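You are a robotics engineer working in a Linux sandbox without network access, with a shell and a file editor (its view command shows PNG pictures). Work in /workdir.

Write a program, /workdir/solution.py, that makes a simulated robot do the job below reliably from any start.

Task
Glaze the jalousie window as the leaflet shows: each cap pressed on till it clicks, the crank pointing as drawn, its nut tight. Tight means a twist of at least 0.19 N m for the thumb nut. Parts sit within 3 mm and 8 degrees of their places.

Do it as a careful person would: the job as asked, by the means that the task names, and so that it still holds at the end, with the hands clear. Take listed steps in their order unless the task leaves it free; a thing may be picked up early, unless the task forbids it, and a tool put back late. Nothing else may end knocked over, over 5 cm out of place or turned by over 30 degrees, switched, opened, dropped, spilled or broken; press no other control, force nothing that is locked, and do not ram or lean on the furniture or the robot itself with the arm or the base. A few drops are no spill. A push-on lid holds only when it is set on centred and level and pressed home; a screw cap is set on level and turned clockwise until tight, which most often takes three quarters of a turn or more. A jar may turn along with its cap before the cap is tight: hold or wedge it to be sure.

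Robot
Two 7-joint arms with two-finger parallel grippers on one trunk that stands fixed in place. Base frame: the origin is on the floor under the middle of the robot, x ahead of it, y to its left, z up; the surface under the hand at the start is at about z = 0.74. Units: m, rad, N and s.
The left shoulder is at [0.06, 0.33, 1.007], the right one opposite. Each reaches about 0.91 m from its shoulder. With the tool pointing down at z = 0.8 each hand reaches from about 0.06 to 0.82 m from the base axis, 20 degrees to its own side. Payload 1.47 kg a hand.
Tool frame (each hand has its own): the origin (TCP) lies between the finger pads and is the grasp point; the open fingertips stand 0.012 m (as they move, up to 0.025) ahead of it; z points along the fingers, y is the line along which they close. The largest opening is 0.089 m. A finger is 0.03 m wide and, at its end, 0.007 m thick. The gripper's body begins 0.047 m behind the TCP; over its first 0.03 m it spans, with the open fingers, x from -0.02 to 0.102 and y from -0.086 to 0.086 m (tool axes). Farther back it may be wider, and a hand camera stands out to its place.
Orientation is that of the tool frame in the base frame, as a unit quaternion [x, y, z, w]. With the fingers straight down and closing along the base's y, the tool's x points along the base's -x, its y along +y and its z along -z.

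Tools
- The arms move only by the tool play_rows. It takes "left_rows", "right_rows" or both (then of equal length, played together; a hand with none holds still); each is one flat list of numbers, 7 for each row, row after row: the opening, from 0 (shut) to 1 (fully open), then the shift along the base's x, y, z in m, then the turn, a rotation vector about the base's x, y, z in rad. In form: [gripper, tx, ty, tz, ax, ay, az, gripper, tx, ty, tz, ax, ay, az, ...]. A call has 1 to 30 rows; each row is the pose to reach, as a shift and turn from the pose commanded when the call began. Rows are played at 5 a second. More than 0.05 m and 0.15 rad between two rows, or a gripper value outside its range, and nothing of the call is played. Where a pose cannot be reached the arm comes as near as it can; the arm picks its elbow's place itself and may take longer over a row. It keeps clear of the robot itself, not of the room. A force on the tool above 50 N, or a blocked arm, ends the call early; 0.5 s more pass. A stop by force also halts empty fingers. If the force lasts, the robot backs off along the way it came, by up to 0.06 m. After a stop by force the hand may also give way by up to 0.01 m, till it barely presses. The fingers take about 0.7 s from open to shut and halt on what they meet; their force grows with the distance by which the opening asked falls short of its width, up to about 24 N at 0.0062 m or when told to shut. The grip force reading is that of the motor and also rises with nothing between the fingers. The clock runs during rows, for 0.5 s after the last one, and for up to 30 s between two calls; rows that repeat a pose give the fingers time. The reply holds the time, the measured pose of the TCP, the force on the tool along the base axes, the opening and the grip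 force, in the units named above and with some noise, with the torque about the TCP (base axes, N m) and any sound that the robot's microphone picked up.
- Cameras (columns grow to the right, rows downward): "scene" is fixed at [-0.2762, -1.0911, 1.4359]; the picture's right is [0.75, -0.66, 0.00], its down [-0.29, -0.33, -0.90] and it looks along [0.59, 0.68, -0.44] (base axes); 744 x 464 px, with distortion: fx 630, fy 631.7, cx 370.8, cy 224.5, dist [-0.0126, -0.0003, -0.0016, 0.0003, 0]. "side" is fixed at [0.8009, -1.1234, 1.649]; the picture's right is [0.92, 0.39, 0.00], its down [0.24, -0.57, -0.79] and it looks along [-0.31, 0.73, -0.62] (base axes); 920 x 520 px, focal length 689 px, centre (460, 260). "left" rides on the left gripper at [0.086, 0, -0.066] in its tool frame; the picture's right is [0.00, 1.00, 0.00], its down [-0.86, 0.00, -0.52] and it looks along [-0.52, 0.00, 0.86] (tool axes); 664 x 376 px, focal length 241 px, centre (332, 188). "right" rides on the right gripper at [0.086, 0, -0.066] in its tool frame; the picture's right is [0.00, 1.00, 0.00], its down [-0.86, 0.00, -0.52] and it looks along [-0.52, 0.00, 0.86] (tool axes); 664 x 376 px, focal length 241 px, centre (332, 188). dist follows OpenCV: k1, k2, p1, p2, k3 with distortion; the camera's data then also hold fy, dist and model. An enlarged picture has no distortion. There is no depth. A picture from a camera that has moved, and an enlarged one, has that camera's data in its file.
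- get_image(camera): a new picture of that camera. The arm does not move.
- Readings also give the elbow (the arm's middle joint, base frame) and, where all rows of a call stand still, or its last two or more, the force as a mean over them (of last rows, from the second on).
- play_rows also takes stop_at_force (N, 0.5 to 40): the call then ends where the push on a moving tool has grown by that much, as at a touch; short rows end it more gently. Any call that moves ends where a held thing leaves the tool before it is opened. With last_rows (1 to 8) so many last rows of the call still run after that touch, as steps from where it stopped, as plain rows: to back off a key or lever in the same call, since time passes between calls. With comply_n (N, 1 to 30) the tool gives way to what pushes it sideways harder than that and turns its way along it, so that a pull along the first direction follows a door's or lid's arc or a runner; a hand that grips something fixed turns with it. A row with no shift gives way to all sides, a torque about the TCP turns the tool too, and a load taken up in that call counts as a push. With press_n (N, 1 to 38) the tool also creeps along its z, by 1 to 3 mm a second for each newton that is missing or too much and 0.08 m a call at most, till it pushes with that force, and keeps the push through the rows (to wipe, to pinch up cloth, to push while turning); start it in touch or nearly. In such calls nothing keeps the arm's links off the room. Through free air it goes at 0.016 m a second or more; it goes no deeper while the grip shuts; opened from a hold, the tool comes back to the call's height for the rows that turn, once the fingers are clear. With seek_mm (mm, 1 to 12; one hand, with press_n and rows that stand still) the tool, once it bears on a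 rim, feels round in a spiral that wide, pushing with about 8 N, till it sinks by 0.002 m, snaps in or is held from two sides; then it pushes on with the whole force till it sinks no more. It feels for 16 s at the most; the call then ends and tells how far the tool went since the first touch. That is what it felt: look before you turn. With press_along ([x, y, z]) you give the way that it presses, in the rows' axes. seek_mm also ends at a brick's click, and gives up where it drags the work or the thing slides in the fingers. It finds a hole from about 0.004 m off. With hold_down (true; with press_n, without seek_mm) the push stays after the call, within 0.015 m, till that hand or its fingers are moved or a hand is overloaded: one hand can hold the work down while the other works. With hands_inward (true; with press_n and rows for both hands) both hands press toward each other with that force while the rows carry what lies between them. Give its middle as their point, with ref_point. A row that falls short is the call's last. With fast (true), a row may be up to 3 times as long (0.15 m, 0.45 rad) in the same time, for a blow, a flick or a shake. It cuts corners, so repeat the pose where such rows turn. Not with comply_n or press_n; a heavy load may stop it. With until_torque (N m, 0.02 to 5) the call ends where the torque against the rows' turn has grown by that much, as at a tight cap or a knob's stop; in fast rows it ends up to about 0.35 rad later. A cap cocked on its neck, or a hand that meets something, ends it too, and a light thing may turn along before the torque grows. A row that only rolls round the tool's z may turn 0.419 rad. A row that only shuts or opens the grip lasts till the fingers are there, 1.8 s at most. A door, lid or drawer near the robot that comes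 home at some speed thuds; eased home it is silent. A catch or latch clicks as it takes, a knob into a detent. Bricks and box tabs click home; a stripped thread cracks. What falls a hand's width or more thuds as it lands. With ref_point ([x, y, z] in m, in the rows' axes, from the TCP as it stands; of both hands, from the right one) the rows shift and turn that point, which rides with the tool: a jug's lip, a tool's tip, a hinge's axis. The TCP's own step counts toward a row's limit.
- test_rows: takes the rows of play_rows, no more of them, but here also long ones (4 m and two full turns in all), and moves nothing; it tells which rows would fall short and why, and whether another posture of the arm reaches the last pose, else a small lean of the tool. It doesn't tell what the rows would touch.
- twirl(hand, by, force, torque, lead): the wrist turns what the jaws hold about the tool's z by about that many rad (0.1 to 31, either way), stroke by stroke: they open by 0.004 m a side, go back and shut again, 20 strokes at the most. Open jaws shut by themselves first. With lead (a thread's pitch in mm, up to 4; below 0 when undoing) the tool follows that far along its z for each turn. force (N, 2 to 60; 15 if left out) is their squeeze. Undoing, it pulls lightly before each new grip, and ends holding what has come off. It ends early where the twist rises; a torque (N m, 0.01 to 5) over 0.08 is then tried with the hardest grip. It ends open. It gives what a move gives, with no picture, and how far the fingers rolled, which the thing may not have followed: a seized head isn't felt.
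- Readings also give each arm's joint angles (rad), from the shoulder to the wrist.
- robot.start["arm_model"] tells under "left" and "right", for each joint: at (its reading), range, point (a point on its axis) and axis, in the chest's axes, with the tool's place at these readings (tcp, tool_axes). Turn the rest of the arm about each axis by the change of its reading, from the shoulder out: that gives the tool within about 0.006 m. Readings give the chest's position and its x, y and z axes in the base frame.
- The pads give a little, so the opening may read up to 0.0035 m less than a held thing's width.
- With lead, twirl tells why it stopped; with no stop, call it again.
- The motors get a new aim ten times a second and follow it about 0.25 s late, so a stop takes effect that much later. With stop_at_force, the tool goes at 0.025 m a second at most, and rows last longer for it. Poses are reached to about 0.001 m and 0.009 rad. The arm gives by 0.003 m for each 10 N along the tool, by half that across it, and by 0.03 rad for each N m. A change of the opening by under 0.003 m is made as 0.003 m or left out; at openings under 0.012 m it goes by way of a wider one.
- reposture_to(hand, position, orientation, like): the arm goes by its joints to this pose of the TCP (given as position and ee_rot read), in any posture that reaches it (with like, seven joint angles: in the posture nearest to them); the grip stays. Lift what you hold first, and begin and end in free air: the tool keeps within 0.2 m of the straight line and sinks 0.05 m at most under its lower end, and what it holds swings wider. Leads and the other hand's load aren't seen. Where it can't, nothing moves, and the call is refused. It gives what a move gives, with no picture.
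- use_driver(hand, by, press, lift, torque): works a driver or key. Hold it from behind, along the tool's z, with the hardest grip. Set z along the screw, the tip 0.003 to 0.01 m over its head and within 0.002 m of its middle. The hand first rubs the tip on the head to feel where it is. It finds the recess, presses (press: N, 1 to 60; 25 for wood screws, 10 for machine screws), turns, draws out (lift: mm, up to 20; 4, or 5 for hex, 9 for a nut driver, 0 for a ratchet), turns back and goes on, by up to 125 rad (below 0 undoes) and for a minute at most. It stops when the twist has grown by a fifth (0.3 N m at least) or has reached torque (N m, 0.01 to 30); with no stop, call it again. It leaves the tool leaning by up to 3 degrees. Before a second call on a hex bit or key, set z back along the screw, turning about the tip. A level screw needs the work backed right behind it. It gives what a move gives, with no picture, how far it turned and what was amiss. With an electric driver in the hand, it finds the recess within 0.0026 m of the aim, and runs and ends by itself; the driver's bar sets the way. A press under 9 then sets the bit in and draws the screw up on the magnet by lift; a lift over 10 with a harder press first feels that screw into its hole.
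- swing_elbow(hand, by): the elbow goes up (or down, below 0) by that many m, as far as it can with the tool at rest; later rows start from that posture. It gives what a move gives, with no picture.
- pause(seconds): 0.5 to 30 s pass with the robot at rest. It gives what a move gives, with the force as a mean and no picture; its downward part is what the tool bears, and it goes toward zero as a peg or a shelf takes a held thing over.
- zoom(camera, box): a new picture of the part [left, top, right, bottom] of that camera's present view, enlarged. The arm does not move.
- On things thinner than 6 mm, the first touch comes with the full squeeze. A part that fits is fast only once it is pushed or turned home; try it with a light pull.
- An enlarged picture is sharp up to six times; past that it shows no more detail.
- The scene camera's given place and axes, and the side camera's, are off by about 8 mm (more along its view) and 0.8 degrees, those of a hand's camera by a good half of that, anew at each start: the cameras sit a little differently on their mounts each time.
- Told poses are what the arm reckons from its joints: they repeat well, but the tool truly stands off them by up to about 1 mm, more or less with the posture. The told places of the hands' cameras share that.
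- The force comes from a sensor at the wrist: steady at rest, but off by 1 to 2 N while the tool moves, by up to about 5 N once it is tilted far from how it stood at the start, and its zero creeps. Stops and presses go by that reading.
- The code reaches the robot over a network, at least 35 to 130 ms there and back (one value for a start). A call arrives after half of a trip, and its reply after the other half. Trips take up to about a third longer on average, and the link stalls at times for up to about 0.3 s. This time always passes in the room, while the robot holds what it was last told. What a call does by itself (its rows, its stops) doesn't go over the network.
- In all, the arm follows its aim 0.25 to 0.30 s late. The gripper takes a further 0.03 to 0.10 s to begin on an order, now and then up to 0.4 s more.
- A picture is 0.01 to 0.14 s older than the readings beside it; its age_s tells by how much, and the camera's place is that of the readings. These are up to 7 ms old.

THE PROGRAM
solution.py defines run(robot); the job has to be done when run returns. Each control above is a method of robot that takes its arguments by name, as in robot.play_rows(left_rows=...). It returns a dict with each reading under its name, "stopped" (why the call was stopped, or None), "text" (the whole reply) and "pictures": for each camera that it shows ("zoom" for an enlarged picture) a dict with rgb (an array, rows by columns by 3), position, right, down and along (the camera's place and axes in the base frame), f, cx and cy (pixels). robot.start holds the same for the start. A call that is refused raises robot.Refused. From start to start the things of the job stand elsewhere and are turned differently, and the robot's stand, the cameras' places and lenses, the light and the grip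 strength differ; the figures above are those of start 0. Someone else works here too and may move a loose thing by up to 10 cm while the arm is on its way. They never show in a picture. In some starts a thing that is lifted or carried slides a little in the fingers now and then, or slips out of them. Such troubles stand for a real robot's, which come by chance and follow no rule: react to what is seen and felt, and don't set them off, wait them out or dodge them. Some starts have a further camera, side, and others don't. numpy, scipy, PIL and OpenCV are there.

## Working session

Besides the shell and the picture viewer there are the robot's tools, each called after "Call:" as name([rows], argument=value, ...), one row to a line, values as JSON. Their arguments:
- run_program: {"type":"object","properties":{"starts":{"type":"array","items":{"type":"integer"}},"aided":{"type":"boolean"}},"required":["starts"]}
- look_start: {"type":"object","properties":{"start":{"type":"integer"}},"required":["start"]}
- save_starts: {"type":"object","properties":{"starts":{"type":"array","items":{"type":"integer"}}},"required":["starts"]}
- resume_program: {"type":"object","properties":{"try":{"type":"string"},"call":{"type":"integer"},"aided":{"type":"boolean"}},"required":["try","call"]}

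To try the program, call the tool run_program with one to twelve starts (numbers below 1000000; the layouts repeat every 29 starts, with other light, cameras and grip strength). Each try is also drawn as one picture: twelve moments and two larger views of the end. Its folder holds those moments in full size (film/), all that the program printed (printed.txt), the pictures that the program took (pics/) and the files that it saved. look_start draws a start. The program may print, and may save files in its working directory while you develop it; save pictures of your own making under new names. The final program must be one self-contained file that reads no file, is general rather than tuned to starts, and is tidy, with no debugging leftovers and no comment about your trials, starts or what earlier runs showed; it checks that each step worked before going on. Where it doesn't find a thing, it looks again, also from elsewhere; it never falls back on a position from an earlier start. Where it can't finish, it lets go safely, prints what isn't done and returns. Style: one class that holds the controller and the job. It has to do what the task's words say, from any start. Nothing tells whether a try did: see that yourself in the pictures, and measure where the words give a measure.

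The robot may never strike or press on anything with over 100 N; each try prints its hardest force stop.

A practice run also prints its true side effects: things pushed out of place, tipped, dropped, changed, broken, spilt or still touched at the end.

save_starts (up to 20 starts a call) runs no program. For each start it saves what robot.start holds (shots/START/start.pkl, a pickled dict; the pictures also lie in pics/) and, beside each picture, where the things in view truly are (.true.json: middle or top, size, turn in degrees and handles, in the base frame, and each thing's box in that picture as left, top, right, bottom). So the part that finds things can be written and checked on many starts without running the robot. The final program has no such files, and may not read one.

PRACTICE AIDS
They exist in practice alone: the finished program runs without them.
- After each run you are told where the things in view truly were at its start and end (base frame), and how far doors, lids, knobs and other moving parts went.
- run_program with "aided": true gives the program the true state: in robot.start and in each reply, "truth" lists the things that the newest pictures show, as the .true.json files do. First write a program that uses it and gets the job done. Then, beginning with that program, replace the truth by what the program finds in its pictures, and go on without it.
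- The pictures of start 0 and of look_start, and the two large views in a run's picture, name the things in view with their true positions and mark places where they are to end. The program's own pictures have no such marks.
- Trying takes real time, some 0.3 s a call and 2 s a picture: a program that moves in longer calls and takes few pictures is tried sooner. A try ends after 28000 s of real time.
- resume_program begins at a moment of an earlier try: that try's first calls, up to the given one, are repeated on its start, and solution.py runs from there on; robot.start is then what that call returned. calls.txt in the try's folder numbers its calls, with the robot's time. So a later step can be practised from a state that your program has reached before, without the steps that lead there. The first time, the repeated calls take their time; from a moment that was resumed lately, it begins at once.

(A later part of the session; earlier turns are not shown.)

```bash
cd /workdir; cat src/e_ctrl.py
```

```text
# ---------------------------------------------------------------- the controller and the job

class Trouble(Exception):
    """A step went wrong in a way that the step itself cannot mend."""


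class Slip(Trouble):
    """A part has left the fingers."""


class Glazier:
    def __init__(self, robot):
        self.robot = robot
        self.reading = robot.start
        self.grip = {hand: 1.0 for hand in SIDE}
        self.mount_error = {hand: np.zeros(6) for hand in SIDE}
        chest = np.array(robot.start["chest position"])
        self.shoulder = {hand: chest + robot.start["arm_model"][hand]["point"][1] for hand in SIDE}
        self.table = TABLE
        self.frame = self.leaflet = self.holder = None
        self.loose = []         # the small parts that lie on the table
        self.racked = []        # the slats that stand in the holder
        self.fitted = []        # all that is on the window
        self.obstacles = []     # solids round things that were felt but not seen
        self.shunned = []       # tool poses at which a grasp has failed
        self.clicks = 0         # how many clicks the microphone has picked up
        self.load = {}          # for each hand that holds a part: that part, with its place in the tool frame

    # ------------------------------------------------------------ readings and moves

    def tool(self, hand):
        return pose(self.reading[hand + "_position"], Rotation.from_quat(self.reading[hand + "_ee_rot"]).as_matrix())

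    def opening(self, hand):
        return self.reading[hand + "_grip_width"]

    def holds(self, hand):
        return self.opening(hand) > max(0.002, self.load[hand].width - 0.008)

    def carries_slat(self, hand):
        return hand in self.load and self.load[hand].kind == "slat"

    def wrist_roll(self, hand, tool):
        """Roughly what the last joint reads at this pose."""
        away = tool[:3, 3] - 0.2 * tool[:3, 2] - self.shoulder[hand]
        return wrap(SIDE[hand] * (lean_and_spin(tool[:3, :3])[1] - np.arctan2(away[1], away[0])) - np.pi)

    def stretch(self, hand, tool):
        """The least distance from the shoulder to the wrist at this pose."""
        away = tool[:3, 3] - 0.247 * tool[:3, 2] - self.shoulder[hand]
        along = away @ tool[:3, 2]
        return np.hypot(along, np.sqrt(max(0, away @ away - along ** 2)) - 0.076)

    def reaches(self, hand, tool):
        """Whether the hand gets to this pose, coming down from the height at which it travels."""
        above = raised(tool, max(0, self.table + TRAVEL_HEIGHT - tool[2, 3]))
        return (max(self.stretch(hand, tool), self.stretch(hand, above)) < ARM_STRETCH
                and abs(self.wrist_roll(hand, tool)) < 2.6)

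    def within_reach(self, hand, tool):
        """This pose, drawn toward the shoulder as far as the arm needs."""
        while self.stretch(hand, tool) > ARM_STRETCH - 0.02:
            tool = shift(*0.01 * unit(self.shoulder[hand] - tool[:3, 3])[:2]) @ tool
        return tool

    def rows_to(self, hand, goals, step=0.045, swing=0.14):
        """The poses, one a row, that lead through goals without winding the wrist past its stop."""
        here, poses = self.tool(hand), []
        joint = self.reading[hand + "_joint angles"][6]
        roll = joint + wrap(self.wrist_roll(hand, here) - joint)
        for goal in goals:
            (lean0, spin0), (lean1, spin1) = lean_and_spin(here[:3, :3]), lean_and_spin(goal[:3, :3])
            spin = wrap(spin1 - spin0)
            goal_roll = roll + wrap(self.wrist_roll(hand, goal) - roll)
            if abs(spin) > 0.3 or abs(goal_roll) > 2.9:
                goal_roll = self.wrist_roll(hand, goal)
                spin += 2 * np.pi * np.round((SIDE[hand] * (goal_roll - roll) - spin) / (2 * np.pi))
            way = goal[:3, 3] - here[:3, 3]
            count = 1 + int(max(np.linalg.norm(way) / step, (abs(spin) + np.linalg.norm(lean1 - lean0)) / swing))
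            for part in np.arange(1, count + 1) / count:
                poses.append(pose(here[:3, 3] + part * way, turn(*lean0 + part * (lean1 - lean0))
                                  @ turn(z=spin0 + part * spin) @ FINGERS_DOWN))
            here, roll = goal, goal_roll
        return poses

    def rows(self, hand, poses):
        """The argument of play_rows for these poses, from where the tool stands."""
        here, turned, rows = self.tool(hand), np.zeros(3), []
        for p in poses:
            short = rotation_between(here, p)
            turned = min((short, short - 2 * np.pi * unit(short)), key=lambda t: np.linalg.norm(t - turned))
            rows.append([self.grip[hand], *(p[:3, 3] - here[:3, 3]), *turned])
        return {hand + "_rows": np.ravel(rows).tolist()}

    def play(self, hand, poses, **options):
        """Plays poses as rows; returns why the call stopped, or None."""
        return self.heed(hand, self.robot.play_rows(**self.rows(hand, poses), **options))

    def heed(self, hand, reading):
        """Takes in the reply to a move."""
        self.reading = reading
        self.clicks += any(line.startswith("heard") and "snap" in line for line in self.reading["text"].splitlines())
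        if hand in self.load and ("left the tool" in (self.reading["stopped"] or "") or not self.holds(hand)):
            raise Slip(f"the {self.load.pop(hand).kind} slipped from the fingers")
        return self.reading["stopped"]

    def move(self, hand, *goals, step=0.045, brisk=False):
        """Moves through goals in free air."""
        poses = self.rows_to(hand, goals, *((0.055, 0.25) if brisk else (step,)))
        while poses:
            count = 1
            while count < min(30, len(poses)) and np.linalg.norm(rotation_between(self.tool(hand), poses[count])) < 2.9:
                count += 1
            if self.play(hand, poses[:count], fast=brisk) or distance(self.tool(hand), poses[count - 1]) > 0.012:
                raise Trouble(f"the {hand} hand did not get through: {self.reading['stopped'] or 'out of reach'}")
            poses = poses[count:]

    def settle(self, hand, goal):
        """Moves to a nearby goal and takes up what the arm leaves of the way."""
        for _ in range(3):
            self.move(hand, goal, step=0.025)
            if distance(self.tool(hand), goal) < 0.0007 and np.linalg.norm(rotation_between(self.tool(hand), goal)) < 0.006:
                break

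    def feel(self, hand, goal, force, step=0.004, **options):
        """Moves straight toward goal till the push has grown by force; returns whether it has."""
        poses = self.rows_to(hand, [goal], max(step, distance(self.tool(hand), goal) / 29))
        return bool(self.play(hand, poses, stop_at_force=force, **options))

    def set_grip(self, hand, opening):
        self.grip[hand] = float(np.clip(opening / WIDEST, 0, 1))
        self.play(hand, [self.tool(hand)])

    def route(self, hand, goal):
        """The corners of a way up, across over everything on the table, and down to goal."""
        here, relief = self.tool(hand), self.relief()
        for level in self.table + TRAVEL_HEIGHT + 0.08 * self.carries_slat(hand) + np.arange(5) * 0.04:
            up, over = (raised(p, max(0, level - p[2, 3])) for p in (here, goal))
            across = self.rows_to(hand, [up, over])[len(self.rows_to(hand, [up])):-1]
            if all(hand_room(relief, p, self.grip[hand] * WIDEST) == len(MARGINS) for p in across):
                break
        return ([up, up] if up[2, 3] > here[2, 3] + 0.01 else []) + ([over, over, goal] if over[2, 3] > goal[2, 3] else [goal])

    def travel(self, hand, goal):
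        """Goes to goal over everything on the table, first unwinding the arm if a joint would meet its stop."""
        trial = self.robot.test_rows(**self.rows(hand, self.rows_to(hand, self.route(hand, goal), 0.1, 0.4)[:30]))
        if "every row is in reach" not in trial["text"] or abs(np.take(self.reading[hand + "_joint angles"], (0, 2))).max() > 2.4:
            gate = pose((0.5, SIDE[hand] * 0.42, self.table + 0.33), upright(0, 20 * DEG))
            self.move(hand, *self.route(hand, gate), brisk=not self.carries_slat(hand))
            self.heed(hand, self.robot.reposture_to(hand=hand, position=gate[:3, 3].tolist(), like=PLAIN_POSTURE,
                                                    orientation=Rotation.from_matrix(gate[:3, :3]).as_quat().tolist()))
        self.move(hand, *self.route(hand, goal), brisk=not self.carries_slat(hand))

    def make_way(self, hand):
        """Takes the hand back to its own side."""
        rest = pose((0.36, SIDE[hand] * 0.52, self.table + 0.33), upright(0, 20 * DEG))
        if distance(self.tool(hand), rest) > 0.05:
            self.travel(hand, rest)

    # ------------------------------------------------------------ cameras

    def look(self, hand, points=None):
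        """A picture of the hand's camera, enlarged round points if they are given."""
        size = np.array([664, 376])
        box = [0, 0, *size]
        if points is not None:
            camera = self.tool(hand) @ CAMERA_MOUNT @ twist(self.mount_error[hand])
            pixels = project(Record(camera=camera, f=241.4, centre=size / 2), points)
            half = size / 2 * np.clip((np.ptp(pixels, axis=0) / size).max(), 1 / 6, 1)
            middle = np.clip((pixels.max(0) + pixels.min(0)) / 2, half, size - half)
            box = [*(middle - half), *(middle + half)]
        if box[2] - box[0] > 640:
            picture = self.robot.get_image(camera=hand)["pictures"][hand]
        else:
            picture = self.robot.zoom(camera=hand, box=[round(float(b), 1) for b in box])["pictures"]["zoom"]
        return make_view(picture, self.mount_error[hand], self.opening(hand))

    def look_at(self, hand, kind, place, around=0.012):
        corners = apply(place, SHAPES[kind].points)
        return self.look(hand, np.vstack([corners + offset for offset in grid([around, around, 0], 2)]))

    def look_down(self, hand, x, y, height):
        """A picture from straight above this point of the table, or from as near to there as the arm gets."""
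        axes = upright(0, CAMERA_SLANT)
        self.travel(hand, self.within_reach(hand, pose((x, y, self.table + height) - axes @ CAMERA_MOUNT[:3, 3], axes)))
        return self.look(hand)

    # ------------------------------------------------------------ what stands where

    def solids(self, without=None):
        """All that is known to stand on the table."""
        solids = self.obstacles + ([] if self.frame is None else moved(self.frame, FRAME_BULK))
        solids += [] if self.leaflet is None else moved(self.leaflet, LEAFLET)
        solids += [] if self.holder is None else moved(self.holder, [HOLDER])
        for part in self.loose + self.racked + self.fitted:
            solids += [] if part is without else moved(part.place, SHAPES[part.kind].solids)
        return solids

    def relief(self, without=None):
        return make_relief(self.solids(without), self.table)

    def calibrate_camera(self, hand):
        """Finds the camera's mount from pictures of the fingers, wide open and nearly shut."""
        views = []
        for opening, sides in ((0.035, [(-1, 1)]), (WIDEST, [(-1,), (1,)])):
            self.set_grip(hand, opening)
            self.reading = self.robot.pause(seconds=0.5)
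            for side in sides:
                corners = [(x, s * (opening / 2 + y), tip_of(opening) + z)
                           for s, x, y, z in product(side, (-0.02, 0.02), (-0.004, 0.024), (0.004, -0.055))]
                views.append(self.look(hand, apply(self.tool(hand), corners)))
        result = calibrate(views)
        if result.merit < 0.25:
            raise Trouble(f"the {hand} camera does not show its fingers well")
        self.mount_error[hand] = result.mount_error
        return views

    def find_window(self):
        """Calibrates both cameras and finds the frame and the leaflet."""
        fingers, wide = {}, {}
        for hand, y in (("left", 0.45), ("right", -0.05)):
            self.look_down(hand, 0.55, y, 0.47)
            fingers[hand], wide[hand] = self.calibrate_camera(hand), self.look(hand)
        frame = find_frame(list(wide.values()), self.table).place
        for hand, x, y in (("left", 0.02, 0.24), ("right", 0.06, -0.1)):
            view = self.look_down(hand, *apply(frame, (x, y, 0))[:2], 0.42)
            found = fit([view], FRAME, frame, [0.01, 0.01, 0.005, 0, 0, 0.03], (0.014, 0.006, 0.003),
                        tries=grid([0.008, 0.008, 0.006, 0, 0, 0.025], 5))
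            if found.merit < 0.18:
                raise Trouble("the window frame is not in sight")
            result = calibrate(fingers[hand], [wide[hand], view], found.place, self.mount_error[hand])
            self.mount_error[hand], frame = result.mount_error, result.frame
            if hand == "left":
                self.make_way(hand)
        self.frame, self.table = frame, frame[2, 3]
        leaflet = find_leaflet(view, frame)
        self.leaflet = leaflet.place if leaflet.merit > 0.5 else frame @ shift(0.2)

    def find_slats(self):
        """Finds the holder and the slats that still stand in it."""
        offsets = [y for y in HOLDER_SLOTS if y not in [part.offset for part in self.fitted if part.kind == "slat"]]
        guess = self.frame @ shift(0.04, 0.38) if self.holder is None else self.holder
        for height in (0.46, 0.40, 0.43, 0.37):
            view = self.look_down("left", *guess[:2, 3] + (0.02, 0), height)
            holder = find_holder(view, self.frame, offsets)
            centred, guess = distance(holder.place, guess) < 0.05, holder.place
            if centred and holder.merit > 0.3 and sorted(map(str, holder.colours)) == sorted(SLAT_COLOURS[-len(offsets):]):
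                self.holder = holder.place
                self.racked = [Record(kind="slat", place=holder.place @ shift(0, offset, SLAT_REST), offset=offset, colour=colour)
                               for offset, colour in zip(offsets, holder.colours)]
                return
        raise Trouble("the slats are not in sight")

    def sight_frame(self, views, near):
        """The frame's place as these pictures show it, true above all round the pose near."""
        others = [s for part in self.racked + self.fitted for s in moved(part.place, SHAPES[part.kind].solids)]
        for hand, part in self.load.items():
            others += moved(self.tool(hand) @ part.held, SHAPES[part.kind].solids)
        frame = fit(views, FRAME, self.frame, [0.003, 0.003, 0.002, 0.004, 0.004, 0.004], (0.006, 0.003, 0.0015), others,
                    grid([0.003, 0.003, 0.002, 0, 0, 0], 5), near)
        return frame.place if frame.merit > 0.15 and frame.seen > 150 else self.frame

    def scan(self, hand, view):
        """Adds the small parts that this picture shows and that are not known yet."""
        correction = self.frame @ inverse(self.sight_frame([view], self.frame))
        view.camera = correction @ view.camera
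        spots = spot_parts(view, self.table, outline(view, [*self.solids(), *view.screens], 1))
        for kind, guesses in spots:
            screens = self.solids()
            u, v = np.round(project(view, apply(guesses[0], (0, 0, 0.013)))).astype(int)
            if self.count(kind) < WANTED[kind] and not outline(view, screens, 1)[v, u]:
                close = self.look_at(hand, kind, guesses[0], 0.02)
                close.camera = correction @ close.camera
                best = max((fit_lying(close, kind, guess, screens) for guess in guesses), key=lambda f: f.merit)
                if is_part(close, kind, best, screens):
                    self.loose.append(Record(kind=kind, place=flat(*best.place[:2, 3], self.table, yaw_of(best.place))))

    def count(self, kind):
        return sum(part.kind == kind for part in [*self.loose, *self.racked, *self.fitted, *self.load.values()])

    def survey(self):
        """Looks over the table, from one place after another, till all the small parts are found."""
        for x, y in ((0, -0.05), (0.04, -0.4), (0.17, -0.14), (-0.12, -0.2), (0.06, -0.16), (-0.06, 0.08), (0.19, -0.3)):
            if all(self.count(kind) == number for kind, number in WANTED.items()):
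                return
            self.make_way("left")
            self.grip["right"] = 1.0
            self.scan("right", self.look_down("right", *apply(self.frame, (x, y, 0))[:2], 0.4))
```

```bash
cd /workdir; sed -n 1,330p src/f_job.py
```

```text
    # ------------------------------------------------------------ planning

    def seat_room(self, hand, held, width, seats, relief):
        """Of these places for a held part, the one that leaves the hand most room, and that room."""
        tools = [seat @ inverse(held) for seat in seats]
        rooms = [hand_room(relief, tool, width + 0.008) if self.reaches(hand, tool) else 0 for tool in tools]
        return seats[int(np.argmax(rooms))], max(rooms)

    def shuns(self, tool):
        """Whether the hand has had trouble at about this pose."""
        return any(distance(tool, other) < 0.008 and abs(tool - other).max() < 0.25 for other in self.shunned)

    def plan_grasp(self, hand, part, relief, suits=lambda g: True, limit=np.inf):
        """The best grasp, cheaper than limit, that the hand reaches, has room for, and that suits what follows."""
        best = None
        if np.linalg.norm(part.place[:3, 3] - self.shoulder[hand]) > 0.97:
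            return None
        for g in grasps(part.kind):
            if g.cost >= limit:
                break
            tool = part.place @ g.tool
            if not (self.reaches(hand, tool) and suits(g)) or self.shuns(tool):
                continue
            for gap, penalty in ((0.007, 0), (0.004, 1), (0.0025, 3)):
                cost = g.cost + penalty + 0.1 * abs(self.wrist_roll(hand, tool)) + (np.inf, 9, 3, 0.7, 0)[
                    hand_room(relief, tool, g.across + 2 * gap)]
                if cost < limit:
                    best, limit = Record(hand=hand, part=part, grasp=g, opening=g.across + 2 * gap, cost=cost), cost
        return best

    def suiting(self, hand, kind, seats, relief):
        """A test of whether a grasp lets the hand put the part on one of the seats."""
        known = {}

        def suits(g):
            if kind == "nut" and (g.pitch or g.slide) or g.pitch > 45 * DEG or abs(g.slide) > 0.005 or g.width < 0.018:
                return False
            key = g.held.round(4).tobytes()
            if key not in known:
                known[key] = self.seat_room(hand, g.held, g.width, seats, relief)[1] >= 2
            return known[key]
        return suits

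    def plan_direct(self, parts, seats):
        """The best way to take one of the parts so that it can go straight to one of the seats, or None."""
        best = None
        for part in parts:
            relief = self.relief(part)
            for hand in ("right", "left"):
                best = self.plan_grasp(hand, part, relief, self.suiting(hand, part.kind, seats, relief),
                                       6 if best is None else best.cost - 0.3) or best
        return best

    def plan_any(self, parts):
        plans = [self.plan_grasp(hand, part, self.relief(part)) for part in parts for hand in SIDE]
        return min(filter(None, plans), key=lambda p: p.cost + (p.hand == "left"), default=None)

    def plan_drag(self, part):
        """The best way to slide a part to where it lies more in the open, or None."""
        relief, points = self.relief(part), apply(part.place, SHAPES[part.kind].points)
        open_table = cv2.distanceTransform((relief[0] <= 1000 * self.table).astype(np.uint8), cv2.DIST_L2, 5)

        def clearance(way):
            return open_table[tuple(relief_cells(points + way).T)].min()

        ways = [length * turn(z=k * 22.5 * DEG)[0] for length, k in product((0.015, 0.03), range(16))]
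        ways = [way for way in ways if all(clearance(part * way) > clearance(0) for part in (0.3, 0.6, 1))]
        for way, least in product(sorted(ways, key=clearance, reverse=True)[:4], (3, 2)):
            for hand, g in product(("right", "left"), fingertip_holds(part.kind)):
                tool = part.place @ g.tool
                if self.reaches(hand, tool) and not self.shuns(tool) and all(
                        hand_room(relief, shift(*k * way) @ tool, 0) >= least for k in (0, 0.5, 1)):
                    return Record(hand=hand, part=part, grasp=g, opening=0.0, way=way)
        return None

    def free_place(self, hand, part, seats=None):
        """A place on the open table where the hand can set its part down and, with seats, take it up for them."""
        relief = self.relief()
        size = 0.042 if part.kind == "crank" else 0.014
        patch = grid([1, 1, 0], 9) * (size + 0.022)
        patch = patch[np.linalg.norm(patch, axis=1) <= size + 0.0221] + 0.002 * UP
        spots = sorted(product(np.arange(-0.13, 0.2, 0.015), np.arange(-0.55, -0.25, 0.015)),
                       key=lambda s: np.hypot(s[0] + 0.04, s[1] + 0.2))
        for x, y in spots:
            middle = self.frame @ shift(x, y)
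            if x - size < -0.15 or room(relief, apply(middle, patch)) == 0:
                continue
            for yaw in np.array([0, 180, 30, -150, -30, 150, 60, -120, 90, -90, -60, 120]) * DEG:
                place = middle @ flat(0, 0, 0, yaw) @ shift(-0.029 * (part.kind == "crank"))
                if self.seat_room(hand, part.held, part.width, [place], relief)[1] >= 3:
                    there = Record(kind=part.kind, place=place)
                    if seats is None or any(self.plan_grasp(h, there, relief, self.suiting(h, part.kind, seats, relief), 3.5)
                                            for h in SIDE):
                        return place
        raise Trouble(f"there is no free place for the {part.kind}")

    # ------------------------------------------------------------ taking and setting down

    def forget(self, part):
        for parts in (self.loose, self.racked, self.fitted):
            parts[:] = [p for p in parts if p is not part]

    def come_down(self, plan):
        """Checks that the part still lies there and brings the fingers down to it; returns the part's place."""
        hand, part, g = plan.hand, plan.part, plan.grasp
        self.make_way(OTHER[hand])
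        self.grip[hand] = plan.opening / WIDEST
        screens, relief, tool = self.solids(part), self.relief(part), part.place @ g.tool
        points = apply(part.place, SHAPES[part.kind].points)
        points = points[points[:, 2] > self.table + 0.01]
        overhead = upright(0, CAMERA_SLANT)
        overhead = self.within_reach(hand, pose(points.mean(0) + 0.27 * UP - overhead @ CAMERA_MOUNT[:3, 3], overhead))
        hovers = [p for p in (raised(tool, h) for h in (0.035, 0.06, 0.09, 0.12, 0.16)) if hand_room(relief, p, plan.opening) >= 3]
        clear = [p for p in hovers if blocked(points, (p @ CAMERA_MOUNT)[:3, 3],
                                              screens + moved(p, finger_solids(plan.opening, 0.003))).mean() < 0.2]
        self.travel(hand, clear[0] if clear else overhead)
        view = self.look_at(hand, part.kind, part.place)
        found = fit_lying(view, part.kind, part.place, screens, 0.005)
        if not is_part(view, part.kind, found, screens) or distance(found.place, part.place) > 0.005:
            raise Trouble(f"a {part.kind} is no longer where it lay")
        tool = found.place @ g.tool
        if not clear:
            self.travel(hand, raised(tool, 0.16))
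        self.settle(hand, raised(tool, 0.035 if hand_room(relief, tool, plan.opening) >= 3 else self.tool(hand)[2, 3] - tool[2, 3]))
        if self.feel(hand, tool, 5) and self.tool(hand)[2, 3] > tool[2, 3] + 0.003:
            self.shunned.append(tool)
            raise Trouble(f"the fingers touched something on the way down to a {part.kind}")
        return found.place

    def take(self, plan):
        """Grips a part that lies on the table and lifts it off."""
        hand, part, g = plan.hand, plan.part, plan.grasp
        tool = self.come_down(plan) @ g.tool
        held = inverse(self.tool(hand)) @ tool @ g.held
        self.set_grip(hand, 0)
        if not g.width - 0.005 < self.opening(hand) < g.width + 0.005:
            self.set_grip(hand, plan.opening)
            self.shunned.append(tool)
            raise Trouble(f"the fingers did not shut on the {part.kind}")
        held[1, 3] = g.held[1, 3]
        self.forget(part)
        self.load[hand] = Record(kind=part.kind, held=held, width=g.width, troubles=0)
        self.move(hand, raised(self.tool(hand), 0.03))

    def drag(self, plan):
        """Slides a part over the table, with the shut fingertips pressed on its top."""
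        hand, place = plan.hand, self.come_down(plan)
        start = self.tool(hand)
        self.play(hand, [shift(*part * plan.way) @ start for part in np.clip(np.arange(-6, 16) / 14, 0, 1)],
                  press_n=4, press_along=[0, 0, -1])
        self.forget(plan.part)
        self.scan(hand, self.look_down(hand, *(place[:3, 3] + plan.way)[:2], 0.33))

    def take_any(self, wanted):
        """Takes a wanted part in whatever way is best, sliding it into the open first if need be; returns the hand."""
        for drags_left in (3, 2, 1, 0):
            parts = list(filter(wanted, self.loose))
            plan = self.plan_any(parts)
            pull = drags_left and (plan is None or plan.cost > 5) and next(filter(None, map(self.plan_drag, parts)), None)
            if not pull:
                break
            self.drag(pull)
        if plan is None:
            raise Trouble("no part that is needed is in sight and in reach")
        self.take(plan)
        return plan.hand

    def check_load(self, hand, view):
        """Measures how the small part sits between the fingers."""
        part, tool = self.load[hand], self.tool(hand)
        place = tool @ part.held
        view.screens = moved(tool, finger_solids(part.width, -0.0008))
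        pads = tool @ shift(z=tip_of(part.width) - 0.006)
        shape = SHAPES[part.kind]
        shape = Record(**{**vars(shape), "crease": shape.crease & (part.kind != "cap")})
        sigmas = {"cap": [0.002, 0.0005, 0.002, 0.004, 0.04, 0.004], "crank": [0.002, 0.0005, 0.002, 0.015, 0.04, 0.03],
                  "nut": [0.002, 0.00005, 0.001, 0.005, 0.03, 0]}[part.kind]
        found = fit([view], shape, place, sigmas, (0.005, 0.002, 0.001, 0.0006),
                    tries=grid([0.004, 0, 0.004, 0, 0.15, 0], 7), pivot=pads)
        if found.merit < (0.08 if part.kind == "nut" else 0.15):
            raise Trouble(f"the {part.kind} does not sit in the fingers as it should")
        part.held = inverse(tool) @ found.place

    def set_down(self, hand, seats=None):
        """Puts the small part in the hand on the open table."""
        part = self.load[hand]
        for _ in range(3):
            place = self.free_place(hand, part, seats)
            self.travel(hand, raised(place, 0.04) @ inverse(part.held))
            if self.lower(hand, place, -0.008, 2.5, 0.002) < 0.008:
                break
            self.obstacles.append(rod(*(self.tool(hand) @ part.held)[:2, 3], (self.table, self.table + 0.035), 0.04))
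        else:
            raise Trouble(f"something lies wherever the {part.kind} is to go")
        del self.load[hand]
        self.loose.append(Record(kind=part.kind, place=place))
        self.set_grip(hand, part.width + 0.012)
        self.move(hand, raised(self.tool(hand), 0.04))

    def in_frame(self, part):
        return (abs(apply(inverse(self.frame), part.place[:3, 3])[:2]) < FRAME_HALF).all()

    def clear_frame(self):
        """Moves the small parts that lie within the frame out of it, since the slats would shut them in."""
        while self.load or any(map(self.in_frame, self.loose)):
            self.set_down(next(iter(self.load), None) or self.take_any(self.in_frame))

    # ------------------------------------------------------------ slats

    def take_slat(self, colour, seat):
        """Lifts a slat of this colour out of the holder with the left hand, gripped so that it can go on to seat."""
        slat = next(s for s in self.racked if s.colour == colour)
        for pitch in np.arange(20, 46, 5) * DEG:
            g = grasp(0, 0, 0, pitch, 0, SLAT_HEIGHT - 0.032, 0.006, 0.006, 0)
            if all(self.stretch("left", raised(p, 0.14) @ g.tool) < ARM_STRETCH - 0.005 for p in (slat.place, seat)):
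                break
        self.grip["left"] = 0.026 / WIDEST
        self.travel("left", raised(slat.place, 0.11) @ g.tool)
        view = self.look("left")
        found = fit([view], SHAPES["slat"], slat.place, [0.004, 0.004, 0.0005, 0.01, 0.002, 0.02], (0.006, 0.003, 0.0015),
                    self.solids(slat), grid([0.005, 0.004, 0, 0, 0, 0.02], 5), slat.place @ shift(z=SLAT_HEIGHT))
        if found.merit < 0.25 or distance(found.place, slat.place) > 0.008 or slat_colour(view, found.place) != colour:
            raise Trouble(f"the {colour} slat is no longer where it stood")
        place = flat(*apply(found.place, (0, 0, SLAT_HEIGHT))[:2], slat.place[2, 3], yaw_of(found.place))
        self.settle("left", raised(place, 0.04) @ g.tool)
        if self.feel("left", place @ g.tool, 5):
            raise Trouble("the fingers touched something on the way down to a slat")
        self.set_grip("left", 0)
        if not 0.002 < self.opening("left") < 0.009:
            self.set_grip("left", 0.026)
            raise Trouble("the fingers did not shut on the slat")
        self.forget(slat)
        self.load["left"] = Record(kind="slat", held=g.held, width=0.006, offset=slat.offset, troubles=0)
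        self.move("left", raised(self.tool("left"), 0.05), step=0.015)

    def slat_from_side(self, place, loose):
        """Where the right camera, from the side, sees a slat relative to the frame; None if it is not about at place."""
        view = self.look("right", apply(place, list(product((-0.135, 0.135), (0,), (-0.03, 0.11)))))
        view.screens += moved(self.tool("left"), [*finger_solids(self.opening("left"), 0.003), *HAND_BODY])
        frame = self.sight_frame([view], place)
        guess = frame @ inverse(self.frame) @ place
        found = fit([view], SHAPES["slat"], guess, [loose, 0.001, loose, 0.005, 10 * loose, 0.005], (2 * loose, 0.005, 0.002),
                    moved(frame, FRAME_BULK), grid([1.5 * loose, 0, 1.5 * loose, 0, 10 * loose, 0], 9), guess @ shift(z=0.085))
        return inverse(frame) @ found.place if found.merit > 0.2 else None

    def line_up_slat(self, slot):
        """Brings the slat over its slot by both cameras; returns the frame's place as the left hand finds it."""
        slat, over = self.load["left"], shift(0, SLOTS[slot], CLIP_TOP)
        self.travel("left", self.frame @ raised(over, 0.04) @ inverse(slat.held))
        frame = self.sight_frame([self.look("left")], self.frame @ over)
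        for loose, height in ((0.012, 0.012), (0.003, 0.005)):
            seen = self.slat_from_side(self.tool("left") @ slat.held, loose)
            if seen is None:
                raise Trouble("the slat does not sit in the fingers as it should")
            known = inverse(frame) @ self.tool("left") @ slat.held
            known[:3, :3] = known[:3, :3] @ turn(y=rotation_between(known, seen)[1])
            known[(0, 2), 3] = seen[(0, 2), 3]
            slat.held = inverse(self.tool("left")) @ frame @ known
            self.settle("left", frame @ raised(over, height) @ inverse(slat.held))
        return frame

    def fit_slat(self, slot):
        """Takes a slat to its slot and lowers it into the clips, with the right camera watching from the side."""
        seat = shift(0, SLOTS[slot], SLAT_SEAT)
        axes = turn(x=40 * DEG) @ upright(0, CAMERA_SLANT)
        if self.tool("left")[1, 3] < (self.frame @ seat)[1, 3] - 0.01:
            self.make_way("left")
        self.grip["right"] = 1.0
        self.travel("right", self.frame @ pose((0, SLOTS[slot] - 0.33, 0.33) - axes @ CAMERA_MOUNT[:3, 3], axes))
        if "left" not in self.load:
            self.take_slat(SLAT_COLOURS[slot], self.frame @ seat)
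        frame, slat = self.line_up_slat(slot), self.load["left"]
        self.feel_in(frame @ seat, slat)
        self.load.pop("left", None)
        self.fitted.append(Record(kind="slat", place=self.frame @ seat, offset=slat.offset))
        self.set_grip("left", 0.022)
        self.move("left", raised(self.tool("left"), 0.08))
        self.slat_from_side(self.frame @ seat, 0.003)

    def feel_in(self, seat, slat):
        """Lowers the slat into the clips' mouths and on down their channels, till it stands."""
        mouth = CLIP_TOP - SLAT_SEAT
        try:
            for height, force, step in ((mouth - 0.012, 5, 0.002), (0.008, 12, 0.005), (-0.006, 5, 0.0015)):
                if self.lower("left", seat, height, force, step) > max(height + 0.003, 0.004):
                    raise Trouble("the slat does not go down its slot")
        except Slip:
            if (self.tool("left") @ slat.held)[2, 3] > seat[2, 3] + mouth:
                raise

    # ------------------------------------------------------------ caps, crank and nut

    def fetch(self, kind, seats):
        """Takes a part so that it can go on one of the seats, setting it down anew first if need be; returns the hand."""
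        for hand in self.load:
            return hand
        for _ in range(3):
            parts = [part for part in self.loose if part.kind == kind]
            plan = self.plan_direct(parts, seats)
            if plan is not None:
                self.take(plan)
                return plan.hand
            self.set_down(self.take_any(lambda part: part.kind == kind), seats)
        raise Trouble(f"the {kind} cannot be gripped the right way")

    def aim(self, hand, seats, shape, mount, top):
        """Holds the part beside the shape that stands at mount, top high, and measures both; returns its seat."""
        part, relief = self.load[hand], self.relief()
        seat = self.seat_room(hand, part.held, part.width, seats, relief)[0]
        over = raised(seat, self.table + top + 0.012 - seat[2, 3]) @ inverse(part.held)
        points = apply(mount, shape.points)
        tip = np.array([*seat[:2, 3], self.table + top])

        def hidden(tool):
            screens = moved(tool @ part.held, SHAPES[part.kind].solids) + moved(tool, finger_solids(part.width))
            return (blocked(points[points[:, 2] > tip[2] - 0.02], (tool @ CAMERA_MOUNT)[:3, 3], screens).mean().round(1)
                    + (hand_room(relief, tool, part.width) < 3))

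        self.travel(hand, min((shift(*x * unit(over[:2, 0]) + y * over[:2, 1]) @ over
                               for x, y in ((-0.026, 0), (-0.015, 0.024), (-0.015, -0.024), (0, 0))), key=hidden))
        frame = self.sight_frame([self.look(hand)], pose(tip))
        corners = apply(self.tool(hand) @ part.held, SHAPES[part.kind].points)
        view = self.look(hand, np.vstack([corners, *(tip + grid([0.018, 0.018, 0], 2))]))
        self.check_load(hand, view)
        screens = [s for p in self.fitted for s in moved(frame @ inverse(self.frame) @ p.place, SHAPES[p.kind].solids)]
        screens += moved(self.tool(hand) @ part.held, SHAPES[part.kind].solids)
        found = fit([view], shape, frame @ inverse(self.frame) @ mount, [0.001, 0.001, 0.0003, 0.002, 0.002, 0.002],
                    (0.002, 0.001, 0.0006), screens, pivot=pose(tip))
        if found.merit < 0.15:
```

```bash
cd /workdir; sed -n 331,800p src/f_job.py; cat hooks.py full.py
```

```text
            raise Trouble(f"the place for the {part.kind} does not look as it should")
        return found.place @ inverse(mount) @ seat

    def lower(self, hand, seat, height, force, step=0.001):
        """Lowers the held part toward this height over its seat, till it bears; returns the height that it got to."""
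        held = self.load[hand].held
        self.feel(hand, raised(seat, height) @ inverse(held), force, step)
        return (self.tool(hand) @ held)[2, 3] - seat[2, 3]

    def slip_over(self, hand, seat, rim):
        """Gets the held part past a rim that high over its seat, feeling round if it bears on it; returns the seat."""
        for x, y in ((0, 0), (1, 0), (-1, 0), (0, 1), (0, -1), (1, 1), (-1, 1), (-1, -1), (1, -1)):
            tried = shift(0.0014 * x, 0.0014 * y) @ seat
            self.settle(hand, raised(tried, rim + 0.003) @ inverse(self.load[hand].held))
            if self.lower(hand, tried, rim - 0.005, 3) < rim - 0.0035:
                return tried
            self.move(hand, raised(self.tool(hand), 0.004))
        raise Trouble(f"the {self.load[hand].kind} does not go on")

    def fitted_at(self, kind, place):
        return next((part for part in self.fitted if part.kind == kind and distance(part.place, place) < 0.01), None)

    def leave(self, hand, place, **notes):
        """Lets go of the held part on the window and takes the hand off it."""
        part = self.load.pop(hand)
        self.fitted.append(Record(kind=part.kind, place=place, hand=hand, tool=self.tool(hand), **notes))
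        self.set_grip(hand, part.width + 0.01)
        self.move(hand, raised(self.tool(hand), 0.035))
        return self.fitted[-1]

    def confirm(self, part):
        """Looks whether a part is on the window where it was left; returns its place."""
        hand, over = part.hand, raised(part.tool, 0.035)
        if distance(self.tool(hand), over) > 0.005:
            self.make_way(OTHER[hand])
            self.travel(hand, over)
        view = self.look_at(hand, part.kind, part.place)
        screens = [s for p in self.fitted if p is not part and p.kind != "slat" for s in moved(p.place, SHAPES[p.kind].solids)]
        found = fit([view], SHAPES[part.kind], part.place, [0.002, 0.002, 0.004, 0.05, 0.08, 0.05 * (part.kind != "nut")],
                    (0.005, 0.002, 0.001), screens, grid([0.002, 0.002, 0.006, 0, 0.1 * (part.kind == "crank"), 0], 5))
        if found.merit < 0.22:
            self.forget(part)
            raise Trouble(f"the {part.kind} is not where it was put")
        return found.place

    def press_home(self, cap):
        """Presses a cap down with the tips of the shut fingers."""
        hand, relief = cap.hand, self.relief(cap)
        top = apply(cap.place, (0, 0, CAP_HEIGHT))
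        for pitch, heading in product(np.arange(0, 41, 10) * DEG, np.array([0, 45, -45, 90, -90]) * DEG):
            axes = upright(heading, pitch)
            tool = pose(top - axes @ (-0.013 * (pitch > 0), 0, tip_of(0)), axes)
            if self.reaches(hand, tool) and hand_room(relief, raised(tool, 0.002), 0) >= 2:
                self.grip[hand] = 0.0
                self.travel(hand, raised(tool, 0.01))
                self.feel(hand, raised(tool, -0.025), 26, 0.0012)
                self.move(hand, raised(self.tool(hand), 0.03))
                self.set_grip(hand, 0.03)
                return

    def fit_cap(self, side, slot):
        """Sets a cap on its clip and presses it till it clicks."""
        mount = self.frame @ shift(0, SLOTS[slot])
        place = mount @ shift(side * CLIP_X, 0, CAP_SEAT)
        cap = self.fitted_at("cap", place)
        if cap is None:
            seats = [place, place @ flat(0, 0, 0, np.pi)]
            hand = self.fetch("cap", seats)
            seat = self.aim(hand, seats, CLIPS[side], mount, CLIP_TOP)
            clicks = self.clicks
            self.lower(hand, self.slip_over(hand, seat, CLIP_TOP - CAP_SEAT), -0.018, 15)
            cap = self.leave(hand, place, clicks_before=clicks)
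        self.confirm(cap)
        if self.clicks == cap.clicks_before:
            self.press_home(cap)
            self.confirm(cap)
        if self.clicks == cap.clicks_before:
            raise Trouble("the cap has not clicked")

    def fit_crank(self):
        """Sets the crank on the spindle's hexagon, pointing as drawn."""
        place = self.frame @ flat(*SPINDLE, CRANK_SEAT, CRANK_YAW)
        crank = self.fitted_at("crank", place)
        if crank is None:
            hand = self.fetch("crank", [place])
            seat = self.slip_over(hand, self.aim(hand, [place], STEM, self.frame, SPINDLE_TOP), SPINDLE_TOP - CRANK_SEAT)
            self.lower(hand, seat, HEXAGON_TOP - CRANK_SEAT + 0.002, 3, 0.003)
            if self.lower(hand, seat, -0.005, 5) > 0.003:
                self.play(hand, [self.tool(hand)] * 5, press_n=10, seek_mm=2, press_along=[0, 0, -1])
                if self.lower(hand, seat, -0.005, 5) > 0.003:
                    raise Trouble("the crank does not go down on the hexagon")
            crank = self.leave(hand, place)
        self.confirm(crank)

    def roll(self, hand, angle, step=0.41, **options):
        """Turns the upright tool clockwise on the spot; returns why it stopped."""
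        here, count = self.tool(hand), int(abs(angle) / step) + 1
        return self.play(hand, [pose(here[:3, 3], turn(z=-angle * part) @ here[:3, :3])
                                for part in np.arange(1, count + 1) / count], **options)

    def new_hold(self, hand, point, joint):
        """Opens the fingers round the nut, rolls back till the wrist is at this angle, and shuts them again."""
        self.set_grip(hand, 0.034)
        self.roll(hand, joint + SIDE[hand] * self.reading[hand + "_joint angles"][6])
        self.settle(hand, flat(*point, lean_and_spin(self.tool(hand)[:3, :3])[1]) @ pose(axes=FINGERS_DOWN))
        self.set_grip(hand, 0)
        if abs(self.opening(hand) - 0.024) > 0.004:
            raise Trouble("the fingers did not shut on the nut")

    def run_nut_down(self, hand, point):
        """Turns the nut down, stroke by stroke, till it bears on the crank; returns where the TCP then is."""
        for _ in range(20):
            self.new_hold(hand, point, -2.2)
            if self.roll(hand, 4.4, until_torque=0.08):
                return point
            point = point - min(THREAD_PITCH * 4.4 / (2 * np.pi), point[2] - self.table - NUT_SEAT - 0.027) * UP
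        raise Trouble("the nut turns without coming tight")

    def twist_nut(self, hand, point, torque):
        """Takes a new hold and turns slowly; returns whether the twist has risen to torque."""
        self.new_hold(hand, point, 0)
        return "torque" in (self.roll(hand, 1.2, 0.045, until_torque=torque) or "")

    def fit_nut(self):
        """Sets the nut on the spindle and turns it down till it is tight."""
        seats = [self.frame @ flat(*SPINDLE, NUT_SEAT, k * 30 * DEG) for k in range(12)]
        nut = self.fitted_at("nut", seats[0])
        if nut is None:
            hand = self.fetch("nut", seats)
            seat = self.slip_over(hand, self.aim(hand, seats, STEM, self.frame, SPINDLE_TOP), SPINDLE_TOP - NUT_SEAT)
            self.lower(hand, seat, 0, 3)
            del self.load[hand]
            nut = Record(kind="nut", place=seat, hand=hand, tool=self.tool(hand))
            self.fitted.append(nut)
        else:
            hand, self.grip[nut.hand] = nut.hand, 0.036 / WIDEST
            self.confirm(nut)
            self.feel(hand, nut.tool, 4)
        point = self.run_nut_down(hand, np.array([*nut.place[:2, 3], self.tool(hand)[2, 3]]))
        for _ in range(3):
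            tight = self.twist_nut(hand, point, NUT_AIM)
        tight = tight or self.twist_nut(hand, point, NUT_TIGHT + 0.02)
        self.set_grip(hand, 0.036)
        nut.tool = self.tool(hand)
        self.move(hand, raised(nut.tool, 0.035))
        if self.confirm(nut)[2, 3] > nut.place[2, 3] + 0.005 or not tight:
            raise Trouble("the nut is not tight")

    # ------------------------------------------------------------ the job

    def recover(self):
        """After trouble: raises the hands, and gives up a hold that has failed twice."""
        for hand in SIDE:
            if hand not in self.load and self.opening(hand) < 0.002:
                self.set_grip(hand, 0.02)
            height = self.table + TRAVEL_HEIGHT - self.tool(hand)[2, 3]
            if height > 0.005:
                self.feel(hand, raised(self.tool(hand), height), 20, 0.01)
        for hand in sorted(set(SIDE) - set(self.load), key=lambda h: -SIDE[h] * self.tool(h)[1, 3]):
            if SIDE[hand] * (self.tool(hand)[1, 3] - self.tool(OTHER[hand])[1, 3]) < 0.3:
                self.make_way(hand)
        for hand, part in list(self.load.items()):
            part.troubles += 1
            if part.troubles > 1 and part.kind != "slat":
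                self.set_down(hand)
        if not self.load:
            self.loose, self.racked, self.obstacles = [], [], []

    def take_stock(self):
        """Looks for whatever is not known."""
        if self.frame is None:
            self.find_window()
        if not self.load:
            if self.count("slat") < len(SLOTS):
                self.find_slats()
            self.survey()

    def attempt(self, task, step):
        """Does a step, anew after trouble; returns whether it is done."""
        for tried in range(6):
            try:
                if tried:
                    self.recover()
                self.take_stock()
                step()
                return True
            except (Trouble, self.robot.Refused) as trouble:
                print(f"{task}: {trouble}")
        return False

    def glaze(self):
        steps = [("clearing the frame", self.clear_frame)]
        steps += [(f"slat {slot + 1}", partial(self.fit_slat, slot)) for slot in range(len(SLOTS))]
        steps += [(f"{'far' if side > 0 else 'near'} cap {slot + 1}", partial(self.fit_cap, side, slot))
                  for side in CAP_SIDES for slot in range(len(SLOTS))]
        steps += [("the crank", self.fit_crank), ("the thumb nut", self.fit_nut)]
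        while steps and self.attempt(*steps[0]):
            steps.pop(0)
        for hand in SIDE:
            self.make_way(hand)
        print("Not done: " + ", ".join(task for task, _ in steps) if steps else "The window is glazed.")


# ================= development hooks
import os,time,pickle,sys,traceback
np.set_printoptions(precision=1,suppress=True,linewidth=200)
DEV=Record(n=0,t0=time.time(),views=[],g=None,calls=0,verbose=False)
def mm(T): return np.r_[T[:3,3]*1e3,Rotation.from_matrix(T[:3,:3]).as_rotvec()/DEG].round(1)
def dump(v): return dict(rgb=cv2.imencode('.png',v.rgb)[1],told=v.told,camera=v.camera,f=v.f,centre=v.centre,opening=v.opening)
def show(v,items,tag):
    im=(255*(v.rgb[...,::-1]/255.)**.7).astype('uint8').copy()
    for m,T,*scr in items:
        for u in project(v,apply(T,m.points[visible(v,m,T,*scr)])): cv2.circle(im,tuple((u*16).astype(int)),12,(0,0,255),-1,cv2.LINE_AA,4)
    cv2.putText(im,tag,(4,16),0,.55,(255,255,0),2);DEV.n+=1;os.makedirs('fit',exist_ok=True);cv2.imwrite(f'fit/{DEV.n:03d}.jpg',im);return DEV.n
class Spy:
    def __init__(s,r): s.r=r;s.start=r.start;s.Refused=r.Refused
    def __getattr__(s,n):
        def call(**k):
            o=getattr(s.r,n)(**k);DEV.calls+=1
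            if n=='test_rows':
                if 'every row is in reach' not in o['text']: print(f'   [{DEV.calls}] test:',o['text'][:200])
            elif n not in('zoom','get_image'):
                if n=='reposture_to': print(f'   [{DEV.calls}] REPOSTURE',o[k['hand']+'_joint angles'])
                snd=[l for l in o['text'].split('\n') if any(w in l.lower() for w in('sound','click','thud','heard','crack','short'))]
                if o.get('stopped') or snd or DEV.verbose or n=='twirl': print(f'   [{DEV.calls}] t={o.get("t")} {n}',{a:b for a,b in k.items() if 'rows' not in a},'STOP' if o.get('stopped') else '',o.get('stopped') or '',(o['text'] if DEV.verbose>1 or n=='twirl' else snd))
            return o
        return call
_is_part=is_part
def is_part(v,kind,f,scr):
    r=_is_part(v,kind,f,scr);n=show(v,[(SHAPES[kind],f.place,scr)],f'{kind} {r} m{f.merit:.2f} g{getattr(f,"grey",-1):.2f} n{f.seen}')
    print(f'   part#{n} {kind} {r} m{f.merit:.2f} g{getattr(f,"grey",-1):.2f} n{f.seen}',mm(f.place)[[0,1,2,5]]);return r
def save(g,name):
    pickle.dump({k:v for k,v in vars(g).items() if k not in('robot','reading')},open(f'{name}.pkl','wb'))
    print(f'== {name}: call {DEV.calls} t={g.reading["t"]:.0f} real={time.time()-DEV.t0:.0f}',flush=True)
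def load(robot,f):
    g=Glazier.__new__(Glazier);vars(g).update(pickle.load(open(f,'rb')));g.robot=Spy(robot);g.reading=robot.start;return g

_LOG=open('log.txt','w')
_print=print
def print(*a,**k): _print(*a,file=_LOG,flush=True)
_fit=fit
def fit(views,shape,place,sigmas,reaches,screens=(),tries=None,pivot=None):
    r=_fit(views,shape,place,sigmas,reaches,screens,tries,pivot);who=sys._getframe(1).f_code.co_name
    if who not in('fit_lying','<genexpr>'):
        P=place if pivot is None else pivot
        n=show(views[-1],[(shape,r.place,screens)],f'{who} m{r.merit:.2f} n{r.seen}')
        print(f'   fit#{n} [{DEV.calls}] {who} m{r.merit:.2f} n{r.seen} d',mm(inverse(P)@r.place@inverse(place)@P))
        pickle.dump(dict(views=[dump(v) for v in views],place=place,found=r.place,pivot=pivot,screens=list(screens),vscreens=[v.screens for v in views]),open(f'fit/{n:03d}.pkl','wb'))
    return r
def desc(p):
    g=p.grasp;T=p.part.place@g.tool;return f"{p.part.kind} at {mm(p.part.place)[[0,1,5]]} {p.hand} cost {p.cost:.1f} pitch {g.pitch/DEG:.0f} slide {g.slide*1e3:.0f} w {g.width*1e3:.0f} open {p.opening*1e3:.0f} head {wrap(lean_and_spin(T[:3,:3])[1]+np.pi)/DEG:.0f}"
_take=Glazier.take
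def take(s,plan):
    print(f' take [{DEV.calls}]',desc(plan));_take(s,plan);print('   lifted t=',s.reading['t'],round(s.opening(plan.hand)*1e3,1),s.reading[plan.hand+'_grasp_force'],s.reading[plan.hand+'_force'])
Glazier.take=take
def guarded(f):
    def run(robot):
        try: f(robot)
        except Exception: print(traceback.format_exc());_print(traceback.format_exc()[-300:])
        _print('real',round(time.time()-DEV.t0))
    return run
def truth(g,hand,*names):
    for t in g.robot.get_image(camera=hand).get('truth') or []:
        if any(n in t['name'] for n in names): print('   truth',t['name'],t['centre'],'yaw',t['yaw'],'tilt',t['tilt'],t['foot_top_z'])
_attempt=Glazier.attempt
def attempt(s,task,step):
    r=_attempt(s,task,step);save(s,task.replace(' ','_'));return r
Glazier.attempt=attempt
DEV.truth=None
_lower=Glazier.lower
def lower(s,hand,seat,height,force,step=.001):
    r=_lower(s,hand,seat,height,force,step)
    if s.load[hand].kind!='slat' or height<0 or r>height+.002: print(f'   [{DEV.calls}] lower to {height*1e3:.1f} f{force} -> {r*1e3:.1f}',mm(inverse(seat)@s.tool(hand)@s.load[hand].held),s.reading[hand+'_force'],'STOP' if s.reading['stopped'] else '')
    return r
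Glazier.lower=lower
_drag=Glazier.drag
def drag(s,plan):
    print(f' drag [{DEV.calls}]',plan.hand,plan.part.kind,mm(plan.part.place)[[0,1,5]],plan.way*1e3,round(plan.grasp.pitch/DEG),round(plan.grasp.slide*1e3));_drag(s,plan)
Glazier.drag=drag
@guarded
def run(robot):
    Glazier(Spy(robot)).glaze()
```

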